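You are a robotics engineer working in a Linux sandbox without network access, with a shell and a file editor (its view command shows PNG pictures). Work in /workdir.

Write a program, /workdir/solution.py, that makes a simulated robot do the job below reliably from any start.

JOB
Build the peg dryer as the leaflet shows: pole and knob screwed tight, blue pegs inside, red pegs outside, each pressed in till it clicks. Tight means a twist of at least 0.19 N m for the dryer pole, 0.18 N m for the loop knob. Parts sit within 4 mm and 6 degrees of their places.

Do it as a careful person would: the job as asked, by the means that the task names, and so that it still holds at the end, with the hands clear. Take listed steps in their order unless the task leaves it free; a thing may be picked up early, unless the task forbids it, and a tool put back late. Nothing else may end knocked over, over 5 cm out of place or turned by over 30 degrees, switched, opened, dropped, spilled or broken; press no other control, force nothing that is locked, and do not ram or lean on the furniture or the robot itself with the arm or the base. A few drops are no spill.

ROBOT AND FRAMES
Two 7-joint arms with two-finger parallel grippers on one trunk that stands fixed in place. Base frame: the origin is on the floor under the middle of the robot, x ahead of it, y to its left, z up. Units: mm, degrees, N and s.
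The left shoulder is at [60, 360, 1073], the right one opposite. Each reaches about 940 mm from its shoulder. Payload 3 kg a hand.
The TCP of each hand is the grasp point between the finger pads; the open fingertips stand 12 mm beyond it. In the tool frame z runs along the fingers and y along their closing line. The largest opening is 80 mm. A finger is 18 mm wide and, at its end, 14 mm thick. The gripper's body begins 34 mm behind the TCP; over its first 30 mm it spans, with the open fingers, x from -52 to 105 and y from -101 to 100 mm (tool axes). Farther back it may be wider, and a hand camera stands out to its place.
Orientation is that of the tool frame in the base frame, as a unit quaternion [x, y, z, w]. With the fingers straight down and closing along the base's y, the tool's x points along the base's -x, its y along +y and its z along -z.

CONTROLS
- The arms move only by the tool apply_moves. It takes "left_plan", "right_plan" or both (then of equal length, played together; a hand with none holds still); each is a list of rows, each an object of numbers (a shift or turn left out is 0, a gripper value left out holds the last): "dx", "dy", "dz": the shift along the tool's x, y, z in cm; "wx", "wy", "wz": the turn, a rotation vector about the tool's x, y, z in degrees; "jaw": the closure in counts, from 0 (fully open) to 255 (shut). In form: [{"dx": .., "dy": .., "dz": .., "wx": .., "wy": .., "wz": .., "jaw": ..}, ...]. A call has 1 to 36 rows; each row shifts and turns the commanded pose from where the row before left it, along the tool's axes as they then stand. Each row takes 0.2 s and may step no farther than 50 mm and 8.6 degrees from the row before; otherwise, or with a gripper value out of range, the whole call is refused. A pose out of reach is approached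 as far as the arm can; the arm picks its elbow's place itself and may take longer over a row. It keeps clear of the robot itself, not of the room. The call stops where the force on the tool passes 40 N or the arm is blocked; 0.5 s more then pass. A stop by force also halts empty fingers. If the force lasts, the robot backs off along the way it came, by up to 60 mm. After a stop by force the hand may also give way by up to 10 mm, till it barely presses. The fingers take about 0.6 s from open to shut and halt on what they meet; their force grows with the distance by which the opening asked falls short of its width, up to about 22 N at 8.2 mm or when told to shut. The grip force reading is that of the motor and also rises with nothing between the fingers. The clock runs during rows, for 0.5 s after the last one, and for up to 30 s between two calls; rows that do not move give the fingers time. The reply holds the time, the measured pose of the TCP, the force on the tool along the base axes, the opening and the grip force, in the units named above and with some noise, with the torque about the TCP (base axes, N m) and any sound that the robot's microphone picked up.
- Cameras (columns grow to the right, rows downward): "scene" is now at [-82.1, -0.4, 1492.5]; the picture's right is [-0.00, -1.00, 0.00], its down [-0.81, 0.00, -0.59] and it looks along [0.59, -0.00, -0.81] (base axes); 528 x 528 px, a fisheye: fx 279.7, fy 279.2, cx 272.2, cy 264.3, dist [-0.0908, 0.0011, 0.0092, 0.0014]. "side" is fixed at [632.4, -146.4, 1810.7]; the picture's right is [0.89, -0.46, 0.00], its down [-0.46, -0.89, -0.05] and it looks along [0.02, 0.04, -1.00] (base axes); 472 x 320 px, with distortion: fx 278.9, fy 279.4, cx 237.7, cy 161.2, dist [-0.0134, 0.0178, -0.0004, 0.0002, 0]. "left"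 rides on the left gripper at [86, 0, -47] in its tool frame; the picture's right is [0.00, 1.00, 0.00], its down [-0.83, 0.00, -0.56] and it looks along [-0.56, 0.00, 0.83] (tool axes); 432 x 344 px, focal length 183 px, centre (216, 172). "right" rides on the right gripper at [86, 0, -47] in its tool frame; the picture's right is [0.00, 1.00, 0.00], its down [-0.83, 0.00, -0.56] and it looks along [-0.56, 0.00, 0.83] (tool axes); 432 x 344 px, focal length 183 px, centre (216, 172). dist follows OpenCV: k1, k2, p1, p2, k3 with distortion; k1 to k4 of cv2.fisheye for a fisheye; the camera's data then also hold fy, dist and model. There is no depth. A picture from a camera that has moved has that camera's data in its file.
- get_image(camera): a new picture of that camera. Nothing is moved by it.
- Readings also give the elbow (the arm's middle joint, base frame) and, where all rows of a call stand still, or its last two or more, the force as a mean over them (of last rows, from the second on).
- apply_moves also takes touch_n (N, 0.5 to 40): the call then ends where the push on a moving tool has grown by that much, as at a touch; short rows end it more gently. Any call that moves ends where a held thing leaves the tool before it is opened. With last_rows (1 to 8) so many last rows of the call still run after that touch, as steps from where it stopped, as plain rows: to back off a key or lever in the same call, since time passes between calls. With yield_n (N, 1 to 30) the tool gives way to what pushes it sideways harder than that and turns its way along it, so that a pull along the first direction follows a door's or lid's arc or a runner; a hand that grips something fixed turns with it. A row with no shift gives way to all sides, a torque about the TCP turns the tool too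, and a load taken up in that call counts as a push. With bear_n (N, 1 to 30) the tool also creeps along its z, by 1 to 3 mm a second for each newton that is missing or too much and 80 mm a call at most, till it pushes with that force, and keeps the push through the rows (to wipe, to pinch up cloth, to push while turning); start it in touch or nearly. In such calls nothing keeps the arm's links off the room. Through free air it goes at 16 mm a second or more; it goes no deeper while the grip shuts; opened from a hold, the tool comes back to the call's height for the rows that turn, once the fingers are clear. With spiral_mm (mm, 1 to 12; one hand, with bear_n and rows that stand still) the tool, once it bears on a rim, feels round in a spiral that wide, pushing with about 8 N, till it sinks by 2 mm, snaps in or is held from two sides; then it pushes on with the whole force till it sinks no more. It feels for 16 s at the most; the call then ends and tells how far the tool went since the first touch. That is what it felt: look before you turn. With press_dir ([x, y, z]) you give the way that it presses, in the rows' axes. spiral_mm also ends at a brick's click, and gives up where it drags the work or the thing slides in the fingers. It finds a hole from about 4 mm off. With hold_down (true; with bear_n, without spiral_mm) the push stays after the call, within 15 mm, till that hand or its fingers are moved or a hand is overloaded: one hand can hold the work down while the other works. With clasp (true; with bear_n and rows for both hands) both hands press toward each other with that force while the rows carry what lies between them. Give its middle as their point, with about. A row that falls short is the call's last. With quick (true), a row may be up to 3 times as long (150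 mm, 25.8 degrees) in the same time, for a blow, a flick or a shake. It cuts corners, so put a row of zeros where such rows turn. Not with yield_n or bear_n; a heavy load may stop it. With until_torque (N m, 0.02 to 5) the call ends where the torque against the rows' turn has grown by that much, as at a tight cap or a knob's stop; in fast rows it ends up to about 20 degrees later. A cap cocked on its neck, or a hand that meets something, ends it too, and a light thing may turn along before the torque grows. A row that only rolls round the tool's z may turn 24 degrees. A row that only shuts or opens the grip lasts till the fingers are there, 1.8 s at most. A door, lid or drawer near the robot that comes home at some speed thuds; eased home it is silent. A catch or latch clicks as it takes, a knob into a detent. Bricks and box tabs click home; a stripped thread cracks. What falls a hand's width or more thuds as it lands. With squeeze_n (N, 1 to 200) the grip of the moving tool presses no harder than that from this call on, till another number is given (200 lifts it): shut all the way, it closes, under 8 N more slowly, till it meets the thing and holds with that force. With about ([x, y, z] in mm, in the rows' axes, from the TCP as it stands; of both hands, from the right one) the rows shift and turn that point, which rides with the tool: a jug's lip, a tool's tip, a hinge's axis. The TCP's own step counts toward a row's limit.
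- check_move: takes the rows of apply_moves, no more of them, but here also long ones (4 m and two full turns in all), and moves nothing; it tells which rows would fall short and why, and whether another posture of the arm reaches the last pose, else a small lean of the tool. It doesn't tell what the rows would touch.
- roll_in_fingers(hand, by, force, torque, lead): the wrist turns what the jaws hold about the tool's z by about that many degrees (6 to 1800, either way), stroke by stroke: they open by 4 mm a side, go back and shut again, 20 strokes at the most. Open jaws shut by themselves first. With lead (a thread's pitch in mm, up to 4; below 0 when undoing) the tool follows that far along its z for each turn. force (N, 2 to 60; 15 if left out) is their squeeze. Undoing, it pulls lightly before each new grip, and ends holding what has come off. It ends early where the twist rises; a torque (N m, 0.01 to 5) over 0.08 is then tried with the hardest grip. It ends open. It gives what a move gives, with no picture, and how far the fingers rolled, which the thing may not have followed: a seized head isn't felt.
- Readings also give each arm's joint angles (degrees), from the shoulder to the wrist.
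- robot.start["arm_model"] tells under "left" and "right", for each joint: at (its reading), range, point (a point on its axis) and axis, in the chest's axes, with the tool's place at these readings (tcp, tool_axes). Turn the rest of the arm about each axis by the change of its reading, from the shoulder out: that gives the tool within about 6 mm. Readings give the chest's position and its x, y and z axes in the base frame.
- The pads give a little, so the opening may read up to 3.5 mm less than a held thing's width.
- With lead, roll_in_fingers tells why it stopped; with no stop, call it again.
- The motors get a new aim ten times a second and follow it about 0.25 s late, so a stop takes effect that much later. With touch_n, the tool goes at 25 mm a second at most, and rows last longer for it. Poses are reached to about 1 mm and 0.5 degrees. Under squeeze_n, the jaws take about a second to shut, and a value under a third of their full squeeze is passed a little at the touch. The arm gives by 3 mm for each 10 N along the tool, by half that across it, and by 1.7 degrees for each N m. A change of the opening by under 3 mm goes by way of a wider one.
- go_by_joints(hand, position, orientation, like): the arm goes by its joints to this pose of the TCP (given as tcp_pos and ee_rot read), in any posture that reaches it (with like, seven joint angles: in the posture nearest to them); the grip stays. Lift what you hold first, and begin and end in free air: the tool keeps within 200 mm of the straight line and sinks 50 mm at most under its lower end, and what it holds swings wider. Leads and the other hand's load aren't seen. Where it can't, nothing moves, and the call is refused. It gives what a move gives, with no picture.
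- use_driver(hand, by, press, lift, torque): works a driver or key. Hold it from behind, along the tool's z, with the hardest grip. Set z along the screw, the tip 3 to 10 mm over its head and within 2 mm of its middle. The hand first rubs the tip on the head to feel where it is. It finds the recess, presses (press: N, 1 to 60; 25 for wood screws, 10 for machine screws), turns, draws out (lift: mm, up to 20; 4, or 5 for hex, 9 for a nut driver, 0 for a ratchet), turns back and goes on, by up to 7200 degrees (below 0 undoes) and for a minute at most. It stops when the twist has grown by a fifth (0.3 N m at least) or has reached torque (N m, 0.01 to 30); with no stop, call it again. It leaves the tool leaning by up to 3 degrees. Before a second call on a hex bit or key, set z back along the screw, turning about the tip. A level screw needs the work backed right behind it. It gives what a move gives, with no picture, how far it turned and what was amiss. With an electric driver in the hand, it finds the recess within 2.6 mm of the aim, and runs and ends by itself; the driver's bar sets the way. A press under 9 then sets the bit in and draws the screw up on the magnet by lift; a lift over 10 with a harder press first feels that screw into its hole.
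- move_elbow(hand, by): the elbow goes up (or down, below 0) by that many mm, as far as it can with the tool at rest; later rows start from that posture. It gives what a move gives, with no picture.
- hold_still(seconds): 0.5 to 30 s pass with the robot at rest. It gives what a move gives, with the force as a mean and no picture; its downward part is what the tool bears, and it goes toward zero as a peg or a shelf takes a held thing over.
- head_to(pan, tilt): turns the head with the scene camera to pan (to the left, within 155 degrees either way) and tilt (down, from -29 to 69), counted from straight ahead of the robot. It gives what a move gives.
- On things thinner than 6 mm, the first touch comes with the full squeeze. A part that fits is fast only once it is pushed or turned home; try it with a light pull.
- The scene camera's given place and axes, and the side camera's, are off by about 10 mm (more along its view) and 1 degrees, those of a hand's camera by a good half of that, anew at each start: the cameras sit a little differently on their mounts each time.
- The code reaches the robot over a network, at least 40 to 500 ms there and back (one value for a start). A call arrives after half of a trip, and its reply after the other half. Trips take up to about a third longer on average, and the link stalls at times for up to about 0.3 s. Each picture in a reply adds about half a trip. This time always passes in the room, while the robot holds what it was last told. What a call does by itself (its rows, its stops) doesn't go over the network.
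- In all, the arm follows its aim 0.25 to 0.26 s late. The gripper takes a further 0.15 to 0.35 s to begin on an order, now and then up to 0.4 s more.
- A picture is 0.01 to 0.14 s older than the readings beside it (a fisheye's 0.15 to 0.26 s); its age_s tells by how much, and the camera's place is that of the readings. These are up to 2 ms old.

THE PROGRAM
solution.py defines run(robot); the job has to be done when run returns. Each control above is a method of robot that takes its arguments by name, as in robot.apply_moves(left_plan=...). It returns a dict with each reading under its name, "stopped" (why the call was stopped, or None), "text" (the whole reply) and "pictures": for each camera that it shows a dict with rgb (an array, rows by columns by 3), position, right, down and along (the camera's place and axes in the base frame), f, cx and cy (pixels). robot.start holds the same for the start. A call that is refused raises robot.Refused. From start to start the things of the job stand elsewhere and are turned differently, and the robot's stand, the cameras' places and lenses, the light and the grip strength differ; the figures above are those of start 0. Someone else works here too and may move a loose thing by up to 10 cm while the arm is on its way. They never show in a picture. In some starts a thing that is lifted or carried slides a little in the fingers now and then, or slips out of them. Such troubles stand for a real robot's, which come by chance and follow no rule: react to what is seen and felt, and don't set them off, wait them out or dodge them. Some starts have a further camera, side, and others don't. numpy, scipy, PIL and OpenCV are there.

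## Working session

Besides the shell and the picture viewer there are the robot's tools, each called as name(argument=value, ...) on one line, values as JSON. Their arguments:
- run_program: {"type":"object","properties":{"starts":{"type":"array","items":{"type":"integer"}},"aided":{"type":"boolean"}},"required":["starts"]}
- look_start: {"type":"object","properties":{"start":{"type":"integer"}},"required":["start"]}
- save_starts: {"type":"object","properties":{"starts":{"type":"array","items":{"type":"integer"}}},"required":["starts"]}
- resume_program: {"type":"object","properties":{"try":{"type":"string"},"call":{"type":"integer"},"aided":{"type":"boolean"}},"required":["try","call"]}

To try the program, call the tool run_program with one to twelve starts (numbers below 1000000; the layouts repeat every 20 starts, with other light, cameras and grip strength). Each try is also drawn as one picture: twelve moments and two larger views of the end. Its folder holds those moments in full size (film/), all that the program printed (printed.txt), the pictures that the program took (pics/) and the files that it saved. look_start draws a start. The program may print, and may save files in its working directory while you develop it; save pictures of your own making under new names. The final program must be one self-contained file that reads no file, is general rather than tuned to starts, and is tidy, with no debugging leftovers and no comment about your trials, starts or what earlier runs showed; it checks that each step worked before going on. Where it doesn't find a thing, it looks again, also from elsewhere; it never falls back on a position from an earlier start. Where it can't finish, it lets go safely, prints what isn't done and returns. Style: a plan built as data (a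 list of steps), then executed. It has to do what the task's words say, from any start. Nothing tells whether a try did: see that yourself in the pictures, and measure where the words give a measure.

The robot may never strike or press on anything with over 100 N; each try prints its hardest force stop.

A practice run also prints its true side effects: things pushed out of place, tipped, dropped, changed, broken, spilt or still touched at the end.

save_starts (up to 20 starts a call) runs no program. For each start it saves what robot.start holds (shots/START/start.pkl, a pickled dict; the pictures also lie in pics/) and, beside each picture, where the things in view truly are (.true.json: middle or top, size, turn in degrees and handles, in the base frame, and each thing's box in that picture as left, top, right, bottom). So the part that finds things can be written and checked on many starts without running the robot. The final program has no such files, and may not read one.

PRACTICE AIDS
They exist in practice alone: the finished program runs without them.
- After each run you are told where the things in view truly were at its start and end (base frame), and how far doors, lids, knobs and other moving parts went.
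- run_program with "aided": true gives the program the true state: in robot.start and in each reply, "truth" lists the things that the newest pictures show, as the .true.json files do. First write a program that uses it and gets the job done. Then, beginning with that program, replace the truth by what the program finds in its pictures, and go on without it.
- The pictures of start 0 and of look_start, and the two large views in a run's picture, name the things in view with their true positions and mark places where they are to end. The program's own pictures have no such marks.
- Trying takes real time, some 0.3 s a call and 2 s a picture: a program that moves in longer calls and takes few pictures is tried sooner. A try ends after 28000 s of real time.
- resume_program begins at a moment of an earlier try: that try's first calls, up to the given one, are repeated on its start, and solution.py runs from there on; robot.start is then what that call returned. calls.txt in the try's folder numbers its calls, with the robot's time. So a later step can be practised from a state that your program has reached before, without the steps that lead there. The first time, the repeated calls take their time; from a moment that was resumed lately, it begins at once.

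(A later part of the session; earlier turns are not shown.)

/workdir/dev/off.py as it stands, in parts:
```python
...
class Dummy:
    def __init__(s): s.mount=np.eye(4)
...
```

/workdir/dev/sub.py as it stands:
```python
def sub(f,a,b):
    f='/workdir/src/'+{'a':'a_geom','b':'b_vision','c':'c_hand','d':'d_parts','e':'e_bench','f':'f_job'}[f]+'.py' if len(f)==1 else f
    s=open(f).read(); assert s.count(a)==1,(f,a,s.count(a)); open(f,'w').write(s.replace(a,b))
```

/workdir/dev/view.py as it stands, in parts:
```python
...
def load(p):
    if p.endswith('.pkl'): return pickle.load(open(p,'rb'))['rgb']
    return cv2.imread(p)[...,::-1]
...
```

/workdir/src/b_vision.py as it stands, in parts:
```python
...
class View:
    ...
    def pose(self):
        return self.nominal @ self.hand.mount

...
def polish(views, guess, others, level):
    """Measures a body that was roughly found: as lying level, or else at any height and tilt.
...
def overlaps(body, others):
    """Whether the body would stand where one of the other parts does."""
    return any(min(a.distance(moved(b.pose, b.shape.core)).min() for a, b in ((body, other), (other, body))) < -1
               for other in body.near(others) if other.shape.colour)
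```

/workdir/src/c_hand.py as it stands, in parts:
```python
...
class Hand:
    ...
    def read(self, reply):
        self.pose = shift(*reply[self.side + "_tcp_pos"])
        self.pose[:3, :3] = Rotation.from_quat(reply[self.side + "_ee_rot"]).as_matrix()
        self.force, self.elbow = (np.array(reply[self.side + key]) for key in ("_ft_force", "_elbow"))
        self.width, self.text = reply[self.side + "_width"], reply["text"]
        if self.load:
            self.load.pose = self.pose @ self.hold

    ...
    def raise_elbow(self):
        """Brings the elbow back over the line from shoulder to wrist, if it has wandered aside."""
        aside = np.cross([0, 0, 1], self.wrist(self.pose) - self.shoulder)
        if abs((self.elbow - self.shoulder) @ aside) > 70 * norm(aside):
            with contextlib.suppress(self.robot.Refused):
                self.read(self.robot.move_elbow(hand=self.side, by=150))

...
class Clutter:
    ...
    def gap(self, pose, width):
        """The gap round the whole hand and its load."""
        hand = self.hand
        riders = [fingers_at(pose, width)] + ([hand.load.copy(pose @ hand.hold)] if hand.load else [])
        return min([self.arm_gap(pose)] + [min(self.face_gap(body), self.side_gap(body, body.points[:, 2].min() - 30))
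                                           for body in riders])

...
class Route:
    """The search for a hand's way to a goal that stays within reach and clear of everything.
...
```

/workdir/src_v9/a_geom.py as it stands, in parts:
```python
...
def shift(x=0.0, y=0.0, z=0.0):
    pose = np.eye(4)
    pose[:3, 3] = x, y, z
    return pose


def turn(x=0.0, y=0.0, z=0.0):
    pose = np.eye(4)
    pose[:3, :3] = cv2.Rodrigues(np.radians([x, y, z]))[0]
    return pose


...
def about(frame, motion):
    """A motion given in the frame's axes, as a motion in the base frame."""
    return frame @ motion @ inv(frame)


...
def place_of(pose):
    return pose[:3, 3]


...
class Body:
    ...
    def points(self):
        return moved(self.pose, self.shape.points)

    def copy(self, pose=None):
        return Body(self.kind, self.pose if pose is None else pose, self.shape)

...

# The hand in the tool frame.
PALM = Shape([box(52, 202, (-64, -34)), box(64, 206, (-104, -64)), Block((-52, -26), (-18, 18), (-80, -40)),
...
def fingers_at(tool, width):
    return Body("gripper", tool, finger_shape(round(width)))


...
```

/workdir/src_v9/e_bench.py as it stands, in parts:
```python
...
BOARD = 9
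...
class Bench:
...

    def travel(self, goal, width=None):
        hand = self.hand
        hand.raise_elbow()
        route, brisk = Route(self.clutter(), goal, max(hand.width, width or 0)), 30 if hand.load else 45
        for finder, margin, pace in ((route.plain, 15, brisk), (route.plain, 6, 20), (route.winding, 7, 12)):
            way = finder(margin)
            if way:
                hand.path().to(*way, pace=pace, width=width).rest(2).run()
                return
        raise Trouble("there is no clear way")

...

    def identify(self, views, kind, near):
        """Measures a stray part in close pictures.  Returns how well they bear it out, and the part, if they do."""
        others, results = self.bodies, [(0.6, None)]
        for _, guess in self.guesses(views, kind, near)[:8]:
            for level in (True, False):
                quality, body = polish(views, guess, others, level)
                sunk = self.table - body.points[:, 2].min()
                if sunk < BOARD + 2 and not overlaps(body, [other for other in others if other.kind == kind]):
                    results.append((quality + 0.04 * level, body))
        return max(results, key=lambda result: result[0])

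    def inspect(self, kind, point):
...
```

```bash
cd /workdir; cat src/c_hand.py
```

```text
# ----------------------------------------------------------------------------------------
# Arms

ROW_KEYS = ("dx", "dy", "dz", "wx", "wy", "wz")
STRETCH = 713
WRIST_TURN = 156
SHUT = 0.5

# Where the left hand waits while the right one works; mirrored for the right.
PARKING = np.array([470, 400])


class Hand:
    """One arm with its gripper and camera.  aim is the commanded pose and pose the measured one.
    load is the part in the fingers, grasp the way it was taken, and hold its pose in the tool frame."""

    def __init__(self, robot, side):
        self.robot, self.side, self.sign = robot, side, 1 if side == "left" else -1
        self.shoulder = np.array(robot.start["chest position"]) + [60, 360 * self.sign, 0]
        self.load = self.grasp = self.hold = self.gripped = None
        self.read(robot.start)
        self.aim, self.mount = self.pose, np.eye(4)

    def read(self, reply):
        self.pose = shift(*reply[self.side + "_tcp_pos"])
        self.pose[:3, :3] = Rotation.from_quat(reply[self.side + "_ee_rot"]).as_matrix()
        self.force, self.elbow = (np.array(reply[self.side + key]) for key in ("_ft_force", "_elbow"))
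        self.width, self.text = reply[self.side + "_width"], reply["text"]
        if self.load:
            self.load.pose = self.pose @ self.hold

    def look(self):
        picture = self.robot.get_image(camera=self.side)["pictures"][self.side]
        axes = np.array([picture[key] for key in ("right", "down", "along")]).T
        tool = self.pose.copy()
        tool[:3, :3] = Rotation.from_matrix(axes @ CAMERA[:3, :3].T).as_matrix()
        return View(self, picture, tool)

    def holds(self, width):
        """Whether the shut fingers are as far apart as a thing of that width would keep them."""
        return max(SHUT, width - 4.5) < self.width < width + 3

    def heard_click(self):
        return "snap" in self.text or "click" in self.text

    def bearing(self, point):
        return np.degrees(np.arctan2(point[1] - self.shoulder[1], point[0] - self.shoulder[0]))

    def split(self, pose):
        """The tool's lean as a rotation vector, its yaw, and that yaw as counted from the wrist's middle."""
        upright = pose @ turn(y=180)
        middle = self.bearing(place_of(pose) - 207 * pose[:3, 2]) - 45 * self.sign
        twist = wrap(yaw_of(upright) - middle)
        return rotvec(upright @ turn(z=-middle - twist)), middle + twist, twist

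    def yaw(self, pose):
        return self.split(pose)[1]

    def twist(self, pose):
        return self.split(pose)[2]

    def wrist(self, pose):
        axis = pose[:3, 2]
        flange = place_of(pose) - 207 * axis
        back = self.shoulder - flange
        back -= axis * (back @ axis)
        return flange + 88 * back / norm(back)

    def slack(self, pose):
        """What the arm has to spare at the pose: mm of stretch or towards the parked hand, or degrees of a joint."""
        forearm = self.wrist(pose) - self.shoulder
        apart = min(norm(pose[:2, 3] - back * pose[:2, 2] - PARKING * [1, -self.sign]) for back in (0, 207))
        return min(STRETCH - norm(forearm), norm(forearm) - 300, apart - 230, WRIST_TURN - abs(self.twist(pose)),
                   angle_between(forearm, pose[:3, 2]) - 35)

    def between(self, start, end, pace=np.inf, count=None):
        """Poses on the straight way to the end, at most pace mm and a row's turn apart."""
        (lean, yaw, _), (last_lean, last_yaw, _) = self.split(start), self.split(end)
        way = place_of(end) - place_of(start)
        count = count or int(max(norm(way) / pace, (abs(last_yaw - yaw) + norm(last_lean - lean)) / 8.2)) + 1
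        return [shift(*(place_of(start) + part * way)) @ turn(*(lean + part * (last_lean - lean)))
                @ down(yaw + part * (last_yaw - yaw)) for part in np.arange(1, count + 1) / count]

    def raise_elbow(self):
        """Brings the elbow back over the line from shoulder to wrist, if it has wandered aside."""
        aside = np.cross([0, 0, 1], self.wrist(self.pose) - self.shoulder)
        if abs((self.elbow - self.shoulder) @ aside) > 70 * norm(aside):
            with contextlib.suppress(self.robot.Refused):
                self.read(self.robot.move_elbow(hand=self.side, by=150))

    def path(self):
        return Path(self)

    def play(self, rows, poses, **options):
        """Sends the rows, which lead through the poses.  Returns whether a touch or a torque ended them early."""
        reply = self.robot.apply_moves(**{self.side + "_plan": rows}, **options)
        self.read(reply)
        stopped, miss = reply["stopped"] or "", inv(poses[-1]) @ self.pose
        if "row's line" in stopped:
            number = re.search(r"in row (\d+)", self.text)
            self.aim = self.reached(poses[:int(number.group(1)) + 1] if number else poses)
        elif stopped or "out of reach" in self.text:
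            self.aim = self.pose
        else:
            share = 0.25 * (norm(self.force) < 2.5)
            self.aim = poses[-1] @ shift(*(share * place_of(miss))) @ turn(*(share * rotvec(miss)))
        if "left the tool" in stopped:
            self.load = None
            raise Trouble("the part slipped out of the fingers")
        if stopped and "asked" not in stopped:
            raise Trouble(stopped)
        if "out of reach" in self.text and norm(place_of(miss)) > 4 and not stopped:
            raise Trouble("a pose was out of reach")
        return bool(stopped)

    def reached(self, poses):
        """The pose on the line of the last move through the poses that is nearest to the tool."""
        end = place_of(poses[-1])
        ways = [end - place_of(pose) for pose in reversed(poses)]
        way = next((way / norm(way) for way in ways if norm(way) > 0.01), np.zeros(3))
        return shift(*(way * ((place_of(self.pose) - end) @ way))) @ poses[-1]


class Path:
    """The rows of one hand's motion, put together move by move."""

    def __init__(self, hand):
        self.hand, self.poses, self.rows = hand, [hand.aim], []

    def add(self, pose):
        step = inv(self.poses[-1]) @ pose
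        self.rows.append(dict(zip(ROW_KEYS, np.round(np.r_[place_of(step) / 10, rotvec(step)], 5).tolist())))
        self.poses.append(pose)
        return self

    def to(self, *goals, pace=40, width=None):
        """Straight moves through the goals, pace mm a row; the fingers go to the width meanwhile."""
        first = len(self.rows)
        for goal in goals:
            for pose in self.hand.between(self.poses[-1], goal, pace):
                self.add(pose)
        if width is not None:
            self.rows[first]["jaw"] = int(round(255 * (1 - width / 80)))
        return self

    def up(self, height, pace):
        return self.to(shift(z=height) @ self.poses[-1], pace=pace)

    def back(self, length, pace):
        return self.to(self.poses[-1] @ shift(z=-length), pace=pace)

    def jaw(self, width):
        return self.to(self.poses[-1], width=width)

    def rest(self, count):
        return self.to(*self.poses[-1:] * count)

    def roll(self, angle, pitch=0.0):
        """Turns about the tool's axis, clockwise from above, and follows a thread of that pitch."""
        count = int(abs(angle) / 20) + 1
        for _ in range(count):
            self.add(self.poses[-1] @ turn(z=angle / count) @ shift(z=pitch * angle / 360 / count))
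        return self

    def swing(self, axis, angle, step, pitch=0.0):
        """Turns clockwise about an upright line through the point axis, step degrees a row."""
        count = int(abs(angle) / step) + 1
        motion = about(shift(*axis), turn(z=-angle / count) @ shift(z=-pitch * angle / 360 / count))
        for _ in range(count):
            self.add(motion @ self.poses[-1])
        return self

    def run(self, **options):
        """Returns whether a touch or a torque, as asked for in the options, ended the motion early."""
        return any(self.hand.play(self.rows[first:first + 36], self.poses[first:first + 37], **options)
                   for first in range(0, len(self.rows), 36))


def cheapest(options, extra, tolerance=0):
    """The least total cost, within the tolerance, and the thing that has it.  Options are pairs of a cost
    and a thing; extra tells what a thing costs besides, and is asked only while that can matter."""
    least, best = np.inf, None
    for cost, thing in sorted(options, key=lambda option: option[0]):
        if cost + tolerance >= least:
            break
        cost += extra(thing)
        if cost < least:
            least, best = cost, thing
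    return least, best


class Clutter:
    """What a hand has to keep off: the bodies and the table.  Gaps are told up to 30 mm."""

    def __init__(self, hand, bodies, table):
        self.hand, self.bodies, self.table, self.costs = hand, bodies, table, {}
        points = np.vstack([np.zeros((1, 3))] + [body.points for body in bodies])
        self.points = points[np.unique(np.round(points / 4), axis=0, return_index=True)[1]]

    def side_gap(self, body, lowest):
        """The gap between the body and those edges that are higher than lowest."""
        near = self.points[self.points[:, 2] > lowest]
        near = near[norm(near - body.middle, axis=1) < body.shape.radius + 30]
        return body.distance(near).min(initial=30)

    def face_gap(self, body):
        """The gap between the body's edges and the faces round it."""
        points = body.points
        gaps = [other.distance(points).min() for other in body.near(self.bodies, 16)]
        return min(30, points[:, 2].min() - self.table, *gaps)

    def arm_gap(self, pose):
        """The gap round palm, wrist and forearm.  The wrist's housing bulges towards the robot's middle."""
        hand, palm = self.hand, palm_at(pose)
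        wrist, lowest = hand.wrist(pose), palm.points[:, 2].min()
        along = hand.shoulder - wrist
        axes = np.array([axis / norm(axis) for axis in (along, hand.sign * np.cross(along, pose[:3, 2]))])
        floor = wrist[2] + min(0, 75 * axes[1, 2]) - 58
        high = self.points[self.points[:, 2] > floor - 30] - wrist
        housing = norm(high - np.clip(high @ axes.T, [-30, 0], [250, 75]) @ axes, axis=1).min(initial=88) - 58
        return min(housing, self.side_gap(palm, lowest - 30), min(floor, lowest) - self.table)

    def gap(self, pose, width):
        """The gap round the whole hand and its load."""
        hand = self.hand
        riders = [fingers_at(pose, width)] + ([hand.load.copy(pose @ hand.hold)] if hand.load else [])
        return min([self.arm_gap(pose)] + [min(self.face_gap(body), self.side_gap(body, body.points[:, 2].min() - 30))
                                           for body in riders])

    def cost(self, poses, width, margin=1.5):
        """How awkward the poses are to work at; infinite if one is out of reach or too close to something."""
        worst = 0
        for pose in poses:
            key = (np.round(pose, 2) + 0.0).tobytes(), width, margin
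            if key not in self.costs:
                self.costs[key] = self.pose_cost(pose, width, margin)
            worst = max(worst, self.costs[key])
            if worst == np.inf:
                break
        return worst

    def pose_cost(self, pose, width, margin):
        slack = self.hand.slack(pose)
        if slack < margin:
            return np.inf
        fingers = fingers_at(pose, width)
        wide, side = self.arm_gap(pose), self.side_gap(fingers, fingers.points[:, 2].min() + 3)
        if wide < 1.5 + margin or side < margin or self.face_gap(fingers) < margin - 3:
            return np.inf
        return 0.5 * max(0, 20 - slack) + 2 * max(0, 15 - wide) + 2 * max(0, 6 - side)


class Route:
    """The search for a hand's way to a goal that stays within reach and clear of everything.
    Where an end is close to something, the gap has to widen with the distance from that end."""

    def __init__(self, clutter, goal, width):
        self.clutter, self.hand, self.width, self.legs = clutter, clutter.hand, width, {}
        self.ends = self.hand.aim, goal
        self.gaps = [(place_of(pose), clutter.gap(pose, width)) for pose in self.ends]
        self.least_slack = min(0, self.hand.slack(self.hand.aim)) - 2

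    def is_free(self, pose, margin):
        needed = min([margin] + [min(gap, gap / 2) - 1 + norm(place_of(pose) - end) / 6 for end, gap in self.gaps])
        return self.hand.slack(pose) > self.least_slack and self.clutter.gap(pose, self.width) > needed

    def is_clear(self, start, end, margin):
        key = start.tobytes(), end.tobytes(), margin
        if key not in self.legs:
            poses = self.hand.between(start, end, margin)
            self.legs[key] = all(self.is_free(pose, margin) for first in (3, 1, 2, 0) for pose in poses[first::4])
        return self.legs[key]

    def exits(self, pose):
        backs = [[pose], [pose, pose @ shift(z=-80)]] if lean_of(pose) > 20 else [[pose]]
        return [way + [shift(z=rise) @ way[-1]] * (rise > 0) for way in backs for rise in (10, *range(0, 300, 30))
                if way[-1][2, 3] + rise < max(self.clutter.table + 380, pose[2, 3] + 1)]

    def plain(self, margin):
        """The shortest free way that goes back along the fingers, up, across and in again; or None.
        It swerves towards the shoulder only if it must, since that takes a load near the table's edge."""
        home, ways = (self.hand.shoulder - place_of(self.ends[1])) * [1, 1, 0], []
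        for out, into, pull in itertools.product(*map(self.exits, self.ends), (0, 45, 90, 180)):
            swerve = shift(*(pull * home / norm(home))) @ self.hand.between(out[-1], into[-1], count=2)[0]
            way = out + [swerve] * (pull > 0) + into[::-1]
            length = sum(norm(place_of(b) - place_of(a)) for a, b in zip(way, way[1:]))
            ways.append((length + pull * (10 if self.hand.load else 0), way))
        for _, way in sorted(ways, key=lambda option: option[0]):
            legs = list(zip(way, way[1:]))
            if all(self.is_clear(*leg, margin) for leg in legs[:1] + legs[:0:-1]):
                return way[1:]
        return None

    def grow(self, tree, target, margin):
        """Goes towards the target from the tree's nearest tip, as far as that is free.  A tree is a list of
        ways from its root.  Returns the new way, and whether it ends at the target."""
        way = min(tree, key=lambda way: separation(way[-1], target))
        poses = self.hand.between(way[-1], target, margin)
        free = list(itertools.takewhile(lambda pose: self.is_free(pose, margin), poses))
        arrived = len(free) == len(poses)
        if arrived or len(free) > 1:
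            way = way + [target if arrived else free[len(free) * 2 // 3]]
            tree.append(way)
        return way, arrived

    def winding(self, margin):
        """A free way of any shape, from trees that grow at both ends until they meet; or None."""
        trees, random = [[[end]] for end in self.ends], np.random.default_rng(0)
        for count in range(1200):
            leap = random.normal([-20, 0, 50, 0, 0, 0], [80, 80, 80, 20, 20, 40]) * random.random() * 1.5
            tree, other = trees[count % 2], trees[1 - count % 2]
            tip = tree[random.integers(len(tree))][-1]
            out, _ = self.grow(tree, shift(*leap[:3]) @ about(shift(*place_of(tip)), turn(*leap[3:])) @ tip, margin)
            into, met = self.grow(other, out[-1], margin) if out[-1] is tree[-1][-1] else (None, False)
            if met:
                way = out + into[-2::-1]
                return self.shortened(way if tree is trees[0] else way[::-1], margin)
        return None

    def shortened(self, way, margin):
        if len(way) == 1:
            return []
        last = next(index for index in range(len(way) - 1, 0, -1)
                    if index == 1 or self.is_clear(way[0], way[index], 2 * margin))
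        return [way[last]] + self.shortened(way[last:], margin)
```

```bash
cd /workdir; cat src/b_vision.py; ls dev; cat dev/sub.py; cat dev/dry.py
```

```text
# ----------------------------------------------------------------------------------------
# Vision

CAMERA = shift(85.8, 0, -47.45) @ turn(y=-34.2) @ turn(z=90)
TILE = 60
SCATTER = np.vstack([np.zeros(6), np.random.default_rng(0).normal(size=(1000, 6))]) * [1, 1, 1, 1.5, 1.5, 1.5]
Sighting = namedtuple("Sighting", "view body points pixels normals sides weights")


class View:
    """A picture of a hand camera, with the hand's pose and load at that moment."""

    def __init__(self, hand, picture, tool):
        self.hand, self.tool, self.nominal = hand, tool, tool @ CAMERA
        self.load = hand.load and hand.load.copy(self.tool @ hand.hold)
        self.riders = [palm_at(self.tool), fingers_at(self.tool, hand.width)] + ([self.load] if self.load else [])
        self.focal, self.centre = picture["f"], np.array([picture["cx"], picture["cy"]]) - 0.5
        self.rgb = cv2.GaussianBlur(np.asarray(picture["rgb"], np.float32), (0, 0), 0.6)
        self.size = np.array(self.rgb.shape[1::-1])
        red, green, blue = cv2.split(self.rgb)
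        total, least, most = red + green + blue + 24, self.rgb.min(2) + 8, self.rgb.max(2) + 8
        white = (np.log(least) + least / most) / 0.35
        self.colours = {"teal": np.maximum(green - red, 0) / total / 0.12,
                        "red": np.maximum(red - 2 * green + np.minimum(blue, red / 2), 0) / total / 0.16,
                        "blue": np.maximum(blue - green, 0) / total / 0.10,
                        "white": np.maximum(white, np.float32(np.percentile(white, 12)))}

    @property
    def pose(self):
        return self.nominal @ self.hand.mount

    def project(self, points):
        local = moved(inv(self.pose), points)
        return local[..., :2] / np.maximum(local[..., 2:], 1.0) * self.focal + self.centre

    def rays(self, pixels):
        return np.c_[(pixels - self.centre) / self.focal, np.ones(len(pixels))] @ self.pose[:3, :3].T

    def inside(self, pixels, margin=3):
        return ((pixels > margin) & (pixels < self.size - 1 - margin)).all(-1)

    def sample(self, image, pixels):
        pixels = pixels.astype(np.float32)
        return cv2.remap(image, pixels[..., 0], pixels[..., 1], cv2.INTER_LINEAR, borderMode=cv2.BORDER_REPLICATE)

    def without(self, bodies):
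        """The view with the bodies painted over in the colour round them, so that they are not found again."""
        view = copy.copy(self)
        view.colours = {name: image.copy() for name, image in self.colours.items()}
        for body in bodies:
            mask = np.zeros(self.rgb.shape[:2], np.uint8)
            for solid in body.shape.solids:
                pixels = self.project(moved(body.pose, solid.edges(np.full(3, 1e3))[:, :3]))
                if self.inside(pixels, -40).any():
                    cv2.fillConvexPoly(mask, cv2.convexHull(np.int32(pixels[self.inside(pixels, -40)])), 1)
            inner, outer = (cv2.dilate(mask, np.ones((size, size))) > 0 for size in (5, 11))
            if (outer & ~inner).any():
                image = view.colours[body.shape.colour]
                image[inner] = np.median(image[outer & ~inner])
        return view

    def edges(self, body, others):
        """The body's visible edge points; for each, a step of one pixel across the edge, and
        whether that step leads out of the body's outline (1), into it (-1) or neither (0)."""
        eye = place_of(self.pose)
        local_eye = moved(inv(body.pose), eye[None])[0]
        rows = np.vstack([solid.edges(local_eye) for solid in body.shape.solids])
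        points, along = moved(body.pose, rows[:, :3]), rows[:, 3:] @ body.pose[:3, :3].T
        keep = self.inside(self.project(points)) & ~body.hides(eye, points)
        points, along = points[keep], along[keep]
        across = np.cross(along, points - eye)
        across /= norm(across, axis=1)[:, None] + 1e-9
        across *= ((points - eye) @ self.pose[:3, 2])[:, None] / self.focal
        keep = np.ones(len(points), bool)
        for other in [*others, *self.riders]:
            if other is not body:
                for side in (-2, 2) if other.kind == "gripper" else (0,):
                    keep &= ~other.hides(eye, points + side * across)
        points, across = points[keep], across[keep]
        sides = body.hides(eye, points - 1.5 * across, True).astype(int) - body.hides(eye, points + 1.5 * across, True)
        return points, across, sides

    def scores(self, body, others, moves, width, by_colour=True):
        """How well the picture shows the body after each of the moves (up to 1), judged by the contrast
        width mm to both sides of its edges: in its own colour along the outline, or in any colour."""
        points, across, sides = self.edges(body, others)
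        if by_colour:
            points, across = points[sides != 0], (across * sides[:, None])[sides != 0]
        if len(points) < 10:
            return np.zeros(len(moves))
        across = across * np.maximum(1.3, width / norm(across, axis=1))[:, None]
        every = len(points) // (60 if by_colour else 120) + 1
        inner, outer = (self.project(moved(moves, (points + s * across)[::every])) for s in (-1, 1))
        if by_colour:
            image = self.colours[body.shape.colour]
            contrast = np.clip(self.sample(image, inner) - self.sample(image, outer), -1, 1)
        else:
            a, b = self.sample(self.rgb, inner), self.sample(self.rgb, outer)
            contrast = np.tanh(norm(a - b, axis=2) / (0.1 * (a + b).mean(2) + 12))
        return (contrast * self.inside(inner)).mean(1)

    def shows(self, body, others):
        """The share of the body that is in the picture and not behind the hand or another part."""
        points, eye = body.points[::4], place_of(self.pose)
        seen = self.inside(self.project(points))
        for other in [other for other in others if other.shape.colour] + self.riders:
            if other is not body:
                seen &= ~other.hides(eye, points)
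        return seen.mean()

    def sight(self, body, others, reach):
        """Finds the body's edges in the picture, up to reach pixels from where they should be."""
        points, across, sides = self.edges(body, others)
        if not len(points):
            return None
        pixels = self.project(points)
        along = self.project(points + np.cross(across, self.rays(pixels))) - pixels
        normals = np.c_[-along[:, 1], along[:, 0]] / (norm(along, axis=1)[:, None] + 1e-9)
        normals *= np.sign((normals * (self.project(points + across) - pixels)).sum(1))[:, None]
        offsets = steps(reach + 1, 0.25)
        profile = self.sample(self.rgb, pixels[:, None] + offsets[:, None] * normals[:, None])
        slope, offsets = norm(profile[:, 4:] - profile[:, :-4], axis=2), offsets[2:-2]
        left, middle, right = slope[:, :-2], slope[:, 1:-1], slope[:, 2:]
        peaks = middle * (middle >= left) * (middle > right) * np.exp(-0.5 * (offsets[1:-1] / reach) ** 2)
        best = np.arange(len(points)), peaks.argmax(1)
        left, middle, right = left[best], middle[best], right[best]
        found = offsets[1:-1][best[1]] + 0.125 * (left - right) / np.minimum(left - 2 * middle + right, -1e-6)
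        weights = np.clip((middle - 3) / 12, 0, 1) * (peaks[best] > 0)
        return Sighting(self, body, moved(inv(body.pose), points),
                        pixels + np.where(weights > 0, found, 0)[:, None] * normals, normals, sides, weights)


def misses(sighting):
    """How far each edge point of the model lies from the edge in the picture, in pixels."""
    view, body = sighting.view, sighting.body
    return ((view.project(moved(body.pose, sighting.points)) - sighting.pixels) * sighting.normals).sum(1)


class Freedom:
    """A way in which bodies may move together: the spreads of three shifts and three turns along the
    frame's axes.  Without bodies it stands for the camera on its mount."""

    def __init__(self, bodies, frame, spread):
        self.bodies, self.frame, self.spread = bodies, frame, np.maximum(spread, 1e-3)
        self.used = np.zeros(6)

    def slopes(self, sighting, points, pull):
        if self.bodies and sighting.body not in self.bodies:
            return np.zeros((len(points), 6))
        frame, sign = (self.frame, 1) if self.bodies else (sighting.view.pose, -1)
        axes = frame[:3, :3]
        return sign * np.hstack([pull @ axes, np.radians(np.cross(points - place_of(frame), pull) @ axes)])

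    def take(self, step, hand):
        self.used += step
        motion = shift(*step[:3]) @ turn(*step[3:])
        for body in self.bodies:
            body.pose = about(self.frame, motion) @ body.pose
        if not self.bodies:
            hand.mount = hand.mount @ motion

    def scan(self, views, others, rows, width, by_colour=True, judges=None):
        """Takes the row of shifts and turns after which the pictures show the bodies best, and returns its score."""
        moves = about(self.frame, motions(rows))
        scores = np.mean([view.scores(body, others, moves, width, by_colour)
                          for view in views for body in judges or self.bodies], 0)
        best = np.argmax(scores - 0.01 * norm((self.used + rows) / self.spread, axis=1))
        self.take(rows[best], views[0].hand)
        return scores[best]


def adjust(sightings, freedoms, scale):
    """Robust least squares that lays the models' edges on the sighted ones.  Each outline may
    also look a little swollen or shrunk."""
    count = 6 * len(freedoms)
    stiffness = np.r_[np.concatenate([f.spread for f in freedoms]), np.full(len(sightings), 0.2)] ** -2.0
    for _ in range(3):
        matrix = np.diag(stiffness)
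        gradient = stiffness * np.r_[np.concatenate([f.used for f in freedoms]), np.zeros(len(sightings))]
        for index, seen in enumerate(sightings):
            camera, points = seen.view.pose, moved(seen.body.pose, seen.points)
            local = moved(inv(camera), points)
            pull = np.c_[seen.normals, -(seen.normals * local[:, :2]).sum(1) / local[:, 2]]
            pull = (pull * seen.view.focal / local[:, 2:]) @ camera[:3, :3].T
            slopes = np.zeros((len(points), len(stiffness)))
            slopes[:, :count] = np.hstack([f.slopes(seen, points, pull) for f in freedoms])
            slopes[:, count + index] = seen.sides
            error = misses(seen)
            weighted = slopes.T * seen.weights / (1 + (error / scale) ** 2) / 0.7 ** 2
            matrix += weighted @ slopes
            gradient += weighted @ error
        step = -np.linalg.solve(matrix, gradient)
        for index, freedom in enumerate(freedoms):
            freedom.take(step[6 * index:6 * index + 6], sightings[0].view.hand)


def fit(views, bodies, freedoms, others, reaches=(3, 2, 1.5, 1.25)):
    """Refines the bodies' poses.  Returns, for each body, the share of its outline that the pictures bear out."""
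    sightings = []
    for reach in reaches:
        sightings = [view.sight(body, others, reach) for view in views for body in bodies]
        sightings = [seen for seen in sightings if seen]
        if sightings:
            adjust(sightings, freedoms, reach / 3)
    support = {}
    for body in bodies:
        borne = [((np.abs(misses(s)) < 0.8) & (s.weights > 0.1))[s.sides != 0] for s in sightings if s.body is body]
        support[body] = sum(b.sum() for b in borne) / max(12, sum(len(b) for b in borne))
    return support


def sight_frame(view, point):
    """A frame at the point whose z runs along the line of sight."""
    ray = moved(inv(view.pose), point[None])[0]
    axis = np.cross([0, 0, 1], ray / norm(ray))
    frame = view.pose @ turn(*np.degrees(axis * np.arcsin(norm(axis)) / (norm(axis) + 1e-9)))
    frame[:3, 3] = point
    return frame


def fit_mount(views, bodies, others):
    """Finds how the camera sits on its hand, from pictures of bodies that stand on one table.
    Returns by how much that table is higher than was thought, and the bodies that the pictures don't bear out."""
    sightings, rows = [], grid(steps(20, 2), steps(20, 2), steps(16, 8))
    for view, body in itertools.product(views, bodies):
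        if view.shows(body, others) > 0.6 * max(v.shows(body, others) for v in views):
            home = body.pose
            Freedom([body], sight_frame(view, body.middle), [10] * 6).scan([view], others, rows, 2)
            if fit([view], [body], [Freedom([body], body.pose, [3, 3, 3, 0, 0, 3])], others)[body] > 0.55:
                sightings.append(view.sight(body, others, 1.5))
            body.pose = home
    sightings = [seen for seen in sightings if seen]
    if len({seen.view for seen in sightings}) < 4:
        raise Trouble("too few good pictures to adjust the camera")
    table = Freedom(bodies, np.eye(4), [0, 0, 20, 0, 0, 0])
    freedoms = [Freedom([], None, [8, 8, 8, 1, 1, 1]), table]
    freedoms += [Freedom([b], b.pose, [20, 20, 0.2, 0, 0, 10 * (b.shape.period > 0)]) for b in bodies]
    for scale in (10, 3, 1):
        adjust(sightings, freedoms, scale)
    support = fit(views, bodies, freedoms, others, (2, 1.5, 1.25))
    usual = np.median(list(support.values()))
    if usual < 0.55:
        raise Trouble("the pictures don't agree on how the camera sits")
    return table.used[2], [body for body in bodies if support[body] < 0.7 * usual]


def best_views(views, body, others):
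    """The views that show most of the body, and how much of it the best one shows."""
    shares = np.array([view.shows(body, others) for view in views])
    return [view for view, share in zip(views, shares) if share >= 0.7 * shares.max()], shares.max()


def best_distinct(guesses, others):
    """The best of the guesses, each a score and a body, without those that repeat a better one or
    stand where another part does."""
    kept, outlines = [], []
    for guess in sorted(guesses, key=lambda guess: -guess[0]):
        outline = guess[1].points[::10]
        if all(np.abs(outline - other).max() > 6 for other in outlines) and not overlaps(guess[1], others):
            kept.append(guess)
            outlines.append(outline)
        if len(kept) == 80:
            break
    return kept


def search(views, kind, rests, spots, others):
    """Bodies of a kind that the pictures show near the spots, with their scores, best first.
    A rest is a pose in which such a body may lie at the origin, and the turn after which that repeats."""
    shape, guesses = SHAPES[kind], []
    views = [view.without([other for other in others if other.kind == kind]) for view in views]
    patch = grid(steps(40, 5), steps(40, 5))[:, :3]
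    for view, (rest, period), spot in itertools.product(views, rests, spots):
        pixels = view.project(patch + spot + [0, 0, moved(rest, shape.middle[None])[0, 2]])
        tint = view.sample(view.colours[shape.colour], pixels[None])[0][view.inside(pixels)]
        if len(tint) > 30 and np.ptp(tint) > 0.9:
            rows = grid(steps(TILE / 2, 5), steps(TILE / 2, 5), wz=steps(18 * (period > 0), 9))
            moves, quarters = about(shift(*spot), motions(rows)), (rows[:, :2] > 0) @ [1, 2]
            for yaw in np.arange(0, max(period, 1), 45):
                body = Body(kind, shift(*spot) @ turn(z=yaw) @ rest)
                scores = view.scores(body, others, moves, 4)
                for best in (np.argmax(scores - 2 * (quarters != quarter)) for quarter in range(4)):
                    if scores[best] > 0.35:
                        guess = body.copy(moves[best] @ body.pose)
                        guesses.append((scores[best] * min(1, view.shows(guess, others) / 0.6), guess, period))
    found = []
    for _, body, period in best_distinct(guesses, others):
        (showing, share), frame = best_views(views, body, others), shift(*body.middle)
        rows = grid(steps(6, 1.5), steps(6, 1.5), wz=steps(6 * (period > 0), 2))
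        Freedom([body], frame, [10] * 6).scan(showing, others, rows, 2)
        rows = grid(steps(3, 1), steps(3, 1))
        score = np.mean([Freedom([body.copy()], frame, [10] * 6).scan([view], others, rows, 1.5) for view in showing])
        found.append((score * min(1, share / 0.6), body))
    return best_distinct(found, others)


def polish(views, guess, others, level):
    """Measures a body that was roughly found: as lying level, or else at any height and tilt.
    Returns how well the pictures bear it out (up to 1), and the body."""
    body = guess.copy()
    if not level:
        rivals, depths = [guess.copy() for _ in views], grid(z=steps(50, 2))
        scores = [Freedom([rival], sight_frame(view, guess.middle), [200] * 6).scan(views, others, depths, 3)
                  for view, rival in zip(views, rivals)]
        body = rivals[int(np.argmax(scores))]
        for size in (6, 6, 3, 3, 1.5):
            Freedom([body], shift(*body.middle), [20] * 6).scan(views, others, SCATTER * size, max(1.5, size / 2))
    views, share = best_views(views, body, others)
    freedom = Freedom([body], shift(*body.middle), [3, 3, 0.3, 0.3, 0.3, 3] if level else [3] * 6)
    support = fit(views, [body], [freedom], others)[body]
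    scores = [freedom.scan(views, others, grid(), 1, by_colour) for by_colour in (True, False)]
    return np.mean([support, *scores]) * min(1, share / 0.5), body


def overlaps(body, others):
    """Whether the body would stand where one of the other parts does."""
    return any(min(a.distance(moved(b.pose, b.shape.core)).min() for a, b in ((body, other), (other, body))) < -1
               for other in body.near(others) if other.shape.colour)


bench.py
bench_before.txt
build.py
drop.py
dry.py
e1.py
e10.py
e11.py
e12.py
e13.py
e14.py
e15.py
e16.py
e17.py
e2.py
e3.py
e4.py
e5.py
e6.py
e7.py
e8.py
e9.py
fin.py
final_v7.py
final_v8.py
final_v9.py
fsurvey.py
lg.sh
lib0.py
m1.py
m2.py
m3.py
mL6.npy
mR6.npy
meas.py
mountL.pkl
mountR.pkl
off.py
ortho.py
pics.py
rep.py
restock.py
resurvey.py
stat.py
sub.py
t1.py
t2.py
t3.py
t4.py
t5.py
t6.py
view.py
wrap.py
x1.py
x_drop.py
def sub(f,a,b):
    f='/workdir/src/'+{'a':'a_geom','b':'b_vision','c':'c_hand','d':'d_parts','e':'e_bench','f':'f_job'}[f]+'.py' if len(f)==1 else f
    s=open(f).read(); assert s.count(a)==1,(f,a,s.count(a)); open(f,'w').write(s.replace(a,b))
"""kinematic dry run with perfect perception"""
exec(open('/workdir/dev/off.py').read())
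import json,copy
_st=pickle.load(open('/workdir/shots/0/start.pkl','rb'))
def layout(n):
    d=pickle.load(open('/workdir/runs/018_start2/s02.pkl','rb'))['state']['loose']
    T=json.load(open('/workdir/shots/%d/pics/000_scene.true.json'%n)); T=T if isinstance(T,list) else T['things']
    f=[t for t in T if t['name']=='weighted foot'][0]
    M=shift(*f['centre'][:2])@turn(z=wrap(f['yaw']+90.3,90))@shift(-742.3,25.1,0)
    return [Body(k,M@p) for k,p,_ in d]
class R:
    start=_st
    class Refused(Exception): pass
VERB=False
def say(*a):
    if VERB: print('     ',*a)
class DHand(Hand):
    clock=0
    def play(s,rows,poses,**o):
        for r in rows:
            assert norm([r['dx'],r['dy'],r['dz']])<=5 and (norm([r['wx'],r['wy'],r['wz']])<=8.6 or (abs(r['wx'])+abs(r['wy'])<1e-3 and abs(r['wz'])<=24)),r
            if 'jaw' in r: s.width=max(80*(1-r['jaw']/255), s.grasp.width-1 if s.load else 0)
        m=min(s.slack(p) for p in poses)
        if m<-4:
            p=min(poses,key=s.slack); f=s.wrist(p)-s.shoulder; import traceback; print('   !! slack %.0f'%m,np.round(place_of(p)),'stretch %.0f twist %.0f wrist %.0f'%(norm(f),s.twist(p),angle_between(f,p[:3,2])),[x.name for x in traceback.extract_stack()[-6:-3]])
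        DHand.clock+=0.2*len(rows)+0.9
        if s.load and len(rows)>8 and not o: say('carry',s.load.kind,'min x %.0f max z %.0f'%(min(p[0,3] for p in poses),max(p[2,3] for p in poses)))
        s.aim=s.pose=poses[-1]
        if s.load: s.load.pose=s.pose@s.hold
        return False
    def look(s): DHand.clock+=1; return None
    def raise_elbow(s): pass
    def holds(s,w): return True
    def heard_click(s): return True
class DJob(Job):
    def __init__(s,n):
        Job.__init__(s,R); s.hands={k:DHand(R,k) for k in s.hands}; s.loose=layout(n); s.table=748.6; s.place_fixtures(); s.costs=[]; s.moves=s.carries=0
    def survey(s,kinds,marks):
        next(s.outlooks()); t=np.mean([p.middle+[0,0,p.shape.height/2] for p in s.loose if p.kind in marks],0)
        v=s.look_round(t,FOR_THE_CAMERA); say('survey views',len(v))
    def locate(s,*a): return 0
    def check_load(s,v): return True
    def track_dryer(s,*a,**k): pass
    def height_in(s,*a): return 0
    def lower(s,place):
        s.hand.path().to(place.pose@inv(s.hand.hold),pace=3).run(); s.last=place
        if place.settled is not None: s.moves+=1; say('set down',s.hand.side,s.hand.load.kind,np.round(s.hand.load.middle),'tilt %.0f -> %.0f lean %.0f'%(tilt_of(place.pose),tilt_of(place.settled),lean_of(s.hand.aim)))
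        else: say('seat: lean %.0f twist %.0f slack %.0f cost %.0f'%(lean_of(s.hand.aim),s.hand.twist(s.hand.aim),s.hand.slack(s.hand.aim),s.clutter().cost([s.hand.aim],opening_for(s.hand.grasp.width))))
    def inspect(s,kind,p):
        v=s.look_round(p,CLOSE_UP); say('close-ups',len(v)); return 1,Body(kind,s.last.settled)
    def start_thread(s,seat):
        a=min(265,s.hand.twist(s.hand.aim)+145); say('first turn %.0f'%a); s.hand.path().swing(s.hand.load.middle,a,7.5,seat.pitch).run()
    def pick(s,part,grasp):
        t=part.pose@grasp.approach; say("pick",s.hand.side,part.kind,np.round(part.middle),'tilt %.0f lean %.0f twist %.0f slack %.0f cost %.0f+%.0f lift %d'%(tilt_of(part.pose),lean_of(t),s.hand.twist(t),s.hand.slack(t),grasp.cost,s.taking(s.clutter(without=part),part,grasp),s.lift_for(part)))
        Job.pick(s,part,grasp)
    def tighten(s,name,grip):
        t=s.close_in(name,grip); T=s.axis(name)@t; say('tighten twist %.0f slack %.0f gap %.0f'%(s.hand.twist(T),s.hand.slack(T),s.clutter().arm_gap(T)))
        s.hand.path().swing(place_of(T),grip.sweep,2.5).run(); s.fast.add(name); s.let_go(grip.width)
    def carry_dryer(s,spot): s.carries+=1; say('carry dryer to',spot); Job.carry_dryer(s,spot)
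    def take_stock(s,kind): raise AssertionError
_wind=Route.winding
def _w(s,m):
    t=time.time(); r=_wind(s,m); say('winding',r and len(r),'%.1fs'%(time.time()-t)); return r
Route.winding=_w
def go(j,steps):
    for i,st in steps:
        t=time.time(); c=DHand.clock
        try:
            j.user=j.hands[st.hand]; j.centre_dryer(); j.take_over(j.hands[st.hand]); getattr(j,st.action.__name__)(**st.details)
        except Trouble as e:
            import traceback; print('   TROUBLE',i,st.title,e,[x.name for x in traceback.extract_tb(e.__traceback__)][-4:]); return False
        if VERB: print(i,st.title,'cpu %.1f clock %.0f'%(time.time()-t,DHand.clock-c))
    return True
if __name__=='__main__' and sys.argv[0].endswith('dry.py'):
    VERB=len(sys.argv)==2
    for n in map(int,sys.argv[1:]):
        j=DJob(n); DHand.clock=0; t=time.time(); ok=go(j,enumerate(PLAN)); print('layout',n,ok,'set-downs',j.moves,'clock %.0f cpu %.0f'%(DHand.clock,time.time()-t),flush=True)
```

```bash
cd /workdir; cat > /tmp/ed1.py <<'EOF'
exec(open('/workdir/dev/sub.py').read())
sub('e','''    def identify(self, views, kind, near):
        """Measures a stray part in close pictures.  Returns how well they bear it out, and the part, if they do."""
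        others, results = self.bodies, [(0.6, None)]
        for _, guess in self.guesses(views, kind, near)[:8]:
            for level in (True, False):
                quality, body = polish(views, guess, others, level)
                sunk = self.table - body.points[:, 2].min()
                if sunk < BOARD + 2 and not overlaps(body, [other for other in others if other.kind == kind]):
                    results.append((quality + 0.04 * level, body))
        return max(results, key=lambda result: result[0])
''','''    def likeliest(self, views, guesses, levels):
        """Measures each guess.  Returns how well the pictures bear out the best one, and that part, if they do."""
        others, results = self.bodies, [(0.6, None)]
        for guess, level in itertools.product(guesses, levels):
            quality, body = polish(views, guess, others, level)
            sunk = self.table - body.points[:, 2].min()
            if sunk < BOARD + 2 and not overlaps(body, [other for other in others if other.kind == body.kind]):
                results.append((quality + 0.04 * level, body))
        return max(results, key=lambda result: result[0])

    def identify(self, views, kind, near):
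        """Measures a stray part in close pictures.  An arm is also compared with its look-alikes."""
        guesses = [guess for _, guess in self.guesses(views, kind, near)[:8]]
        quality, part = self.likeliest(views, guesses, (True, False))
        if part and kind == "arm":
            return self.likeliest(views, [part.copy(part.pose @ flip) for flip in ARM_FLIPS], (True,))
        return quality, part
''')
sub('a','''# The hand in the tool frame.''','''# The turns after which an arm's bar has the same outline, with its stub elsewhere.
ARM_FLIPS = [about(shift(55, 0, 23), turn(*axis)) for axis in 180 * np.eye(4, 3, -1)]

# The hand in the tool frame.''')
sub('c','''# Where the left hand waits''','''# How far a part may get by sliding in the fingers, as motions in the tool frame.
SLIDES = [shift(z=10) @ turn(y=angle) for angle in (-15, 15)]

# Where the left hand waits''')
sub('c','''    def gap(self, pose, width):
        """The gap round the whole hand and its load."""
        hand = self.hand
        riders = [fingers_at(pose, width)] + ([hand.load.copy(pose @ hand.hold)] if hand.load else [])
''','''    def gap(self, pose, width, slides=()):
        """The gap round the whole hand and its load, as that is held now or after any of the slides."""
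        hand, riders = self.hand, [fingers_at(pose, width)]
        riders += [hand.load.copy(pose @ slide @ hand.hold) for slide in (np.eye(4), *slides) if hand.load]
''')
sub('c','''    def __init__(self, clutter, goal, width):
        self.clutter, self.hand, self.width, self.legs = clutter, clutter.hand, width, {}
        self.ends = self.hand.aim, goal
        self.gaps = [(place_of(pose), clutter.gap(pose, width)) for pose in self.ends]
''','''    def __init__(self, clutter, goal, width, slides):
        self.hand, self.ceiling, self.legs = clutter.hand, clutter.table + 380, {}
        self.ends, self.gap = (self.hand.aim, goal), functools.partial(clutter.gap, width=width, slides=slides)
        self.gaps = [(place_of(pose), self.gap(pose)) for pose in self.ends]
''')
sub('c','''self.clutter.gap(pose, self.width) > needed''','''self.gap(pose) > needed''')
sub('c','''max(self.clutter.table + 380, pose[2, 3] + 1)''','''max(self.ceiling, pose[2, 3] + 1)''')
sub('e','''    def travel(self, goal, width=None):
        hand = self.hand
        hand.raise_elbow()
        route, brisk = Route(self.clutter(), goal, max(hand.width, width or 0)), 30 if hand.load else 45
        for finder, margin, pace in ((route.plain, 15, brisk), (route.plain, 6, 20), (route.winding, 7, 12)):
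            way = finder(margin)
''','''    def travel(self, goal, width=None):
        """Takes the hand to the goal, if possible with room for its load to slide, and the slower the less room."""
        hand, clutter = self.hand, self.clutter()
        hand.raise_elbow()
        wide, narrow = (Route(clutter, goal, max(hand.width, width or 0), slides) for slides in (SLIDES, ()))
        for finder, margin, pace in ((wide.plain, 15, 30 if hand.load else 45), (narrow.plain, 15, 25),
                                     (narrow.plain, 6, 20), (narrow.winding, 7, 12)):
            way = finder(margin)
''')
EOF
python3 /tmp/ed1.py; python3 -c "
import numpy as np; print(180*np.eye(4,3,-1))"; cat dev/off.py | head -30; cat dev/build.py; ls /tmp/*.py | head -80
```

```text
[[  0.   0.   0.]
 [180.   0.   0.]
 [  0. 180.   0.]
 [  0.   0. 180.]]
"""offline helpers"""
import sys,pickle,time,glob
src=''.join(open(f).read() for f in sorted(glob.glob('/workdir/src/[a-y]_*.py')))
exec(compile(src,'src','exec'))
np.set_printoptions(precision=2,suppress=True,linewidth=200)
class Dummy:
    def __init__(s): s.mount=np.eye(4)
def oldview(path,hand,side):
    d=pickle.load(open(path,'rb')); st=d['state']
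    T=np.eye(4); u,_,vt=np.linalg.svd(np.array([d['right'],d['down'],d['along']]).T); T[:3,:3]=u@vt; T[:3,3]=d['position']
    tool=np.eye(4); tool[:3,:3]=Rotation.from_quat(st[side+'_ee_rot']).as_matrix(); tool[:3,3]=st[side+'_tcp_pos']
    v=View(hand,d,T,[Body('gripper',tool,gripper_shape(st[side+'_width']))]); v.raw=d['rgb']; v.truth=d['truth']; v.name=path.split('/')[-1]; v.tool=tool; v.width=st[side+'_width']
    return v
def overlay(v,bodies,others=(),S=4,half=60,centre=None,reach=1.5):
    ss=[s for s in (v.sight(b,list(others)+list(bodies),reach) for b in bodies) if s]
    raw=getattr(v,'raw',None); raw=v.rgb.astype(np.uint8) if raw is None else raw
    if half is None: im=raw; o=np.zeros(2)
    else:
        uv=np.vstack([v.project(moved(s.body.pose,s.points)) for s in ss]) if ss else np.array([[216,172.]])
        c=np.round((uv.max(0)+uv.min(0))/2 if centre is None else centre)
        im=cv2.getRectSubPix(raw,(2*half+1,2*half+1),(float(c[0]),float(c[1]))); o=c-half
    im=cv2.resize(im,None,fx=S,fy=S,interpolation=cv2.INTER_CUBIC)
    for s in ss:
        uv=v.project(moved(s.body.pose,s.points)); e=misses(s)
        for q,m,w in zip((uv-o+.5)*S-.5,e,s.weights):
            cv2.circle(im,(int(round(q[0]*16)),int(round(q[1]*16))),int(16*(1.0 if S>2.5 else .6)),(0,255,0) if w>.1 and abs(m)<.5 else (255,255,0) if w>.1 else (255,0,255),-1,cv2.LINE_AA,4)
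    im=np.ascontiguousarray(im[::-1,::-1]); cv2.putText(im,getattr(v,'name',''),(5,15),0,.5,(255,255,0),1)
    return im
def sheet(ims,out,cols=3):
    ims=list(ims)
"""build.py final | dev [stop=N] [resume=runs/NNN_startK:step] [extra=file]"""
import sys,glob,pickle,zlib,base64
src='\n\n\n'.join(open(f).read().strip('\n') for f in sorted(glob.glob('/workdir/src/[a-y]_*.py')))+'\n'
o=dict(a.split('=') for a in sys.argv[2:])
if sys.argv[1]=='dev':
    res=''
    if 'resume' in o:
        run,step=o['resume'].split(':'); d=pickle.load(open('%s/s%02d.pkl'%(run,int(step)),'rb'))
        st=pickle.load(open('/workdir/shots/0/start.pkl','rb')); st['pictures']={k:{'position':v['position']} for k,v in st['pictures'].items()}; d['start']=st
        res=base64.b64encode(zlib.compress(pickle.dumps(d))).decode(); print('resume at call',d['n'])
    src+='\n_STOP=%s\n_RESUME=%r\n'%(o.get('stop','None'),res)+open('/workdir/dev/wrap.py').read()
    if 'extra' in o: src+=open(o['extra']).read()
open('/workdir/solution.py','w').write(src); compile(src,'s','exec'); print(len(src.split('\n')),'lines')
/tmp/a.py
/tmp/cmp.py
/tmp/d131.py
/tmp/d131b.py
/tmp/d_job_old.py
/tmp/dbg.py
/tmp/e.py
/tmp/e1.py
/tmp/e2.py
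/tmp/e3.py
/tmp/ed1.py
/tmp/p.py
/tmp/t.py
/tmp/t1.py
/tmp/t2.py
/tmp/t3.py
/tmp/t4.py
/tmp/t5.py
/tmp/t6.py
/tmp/x.py
```

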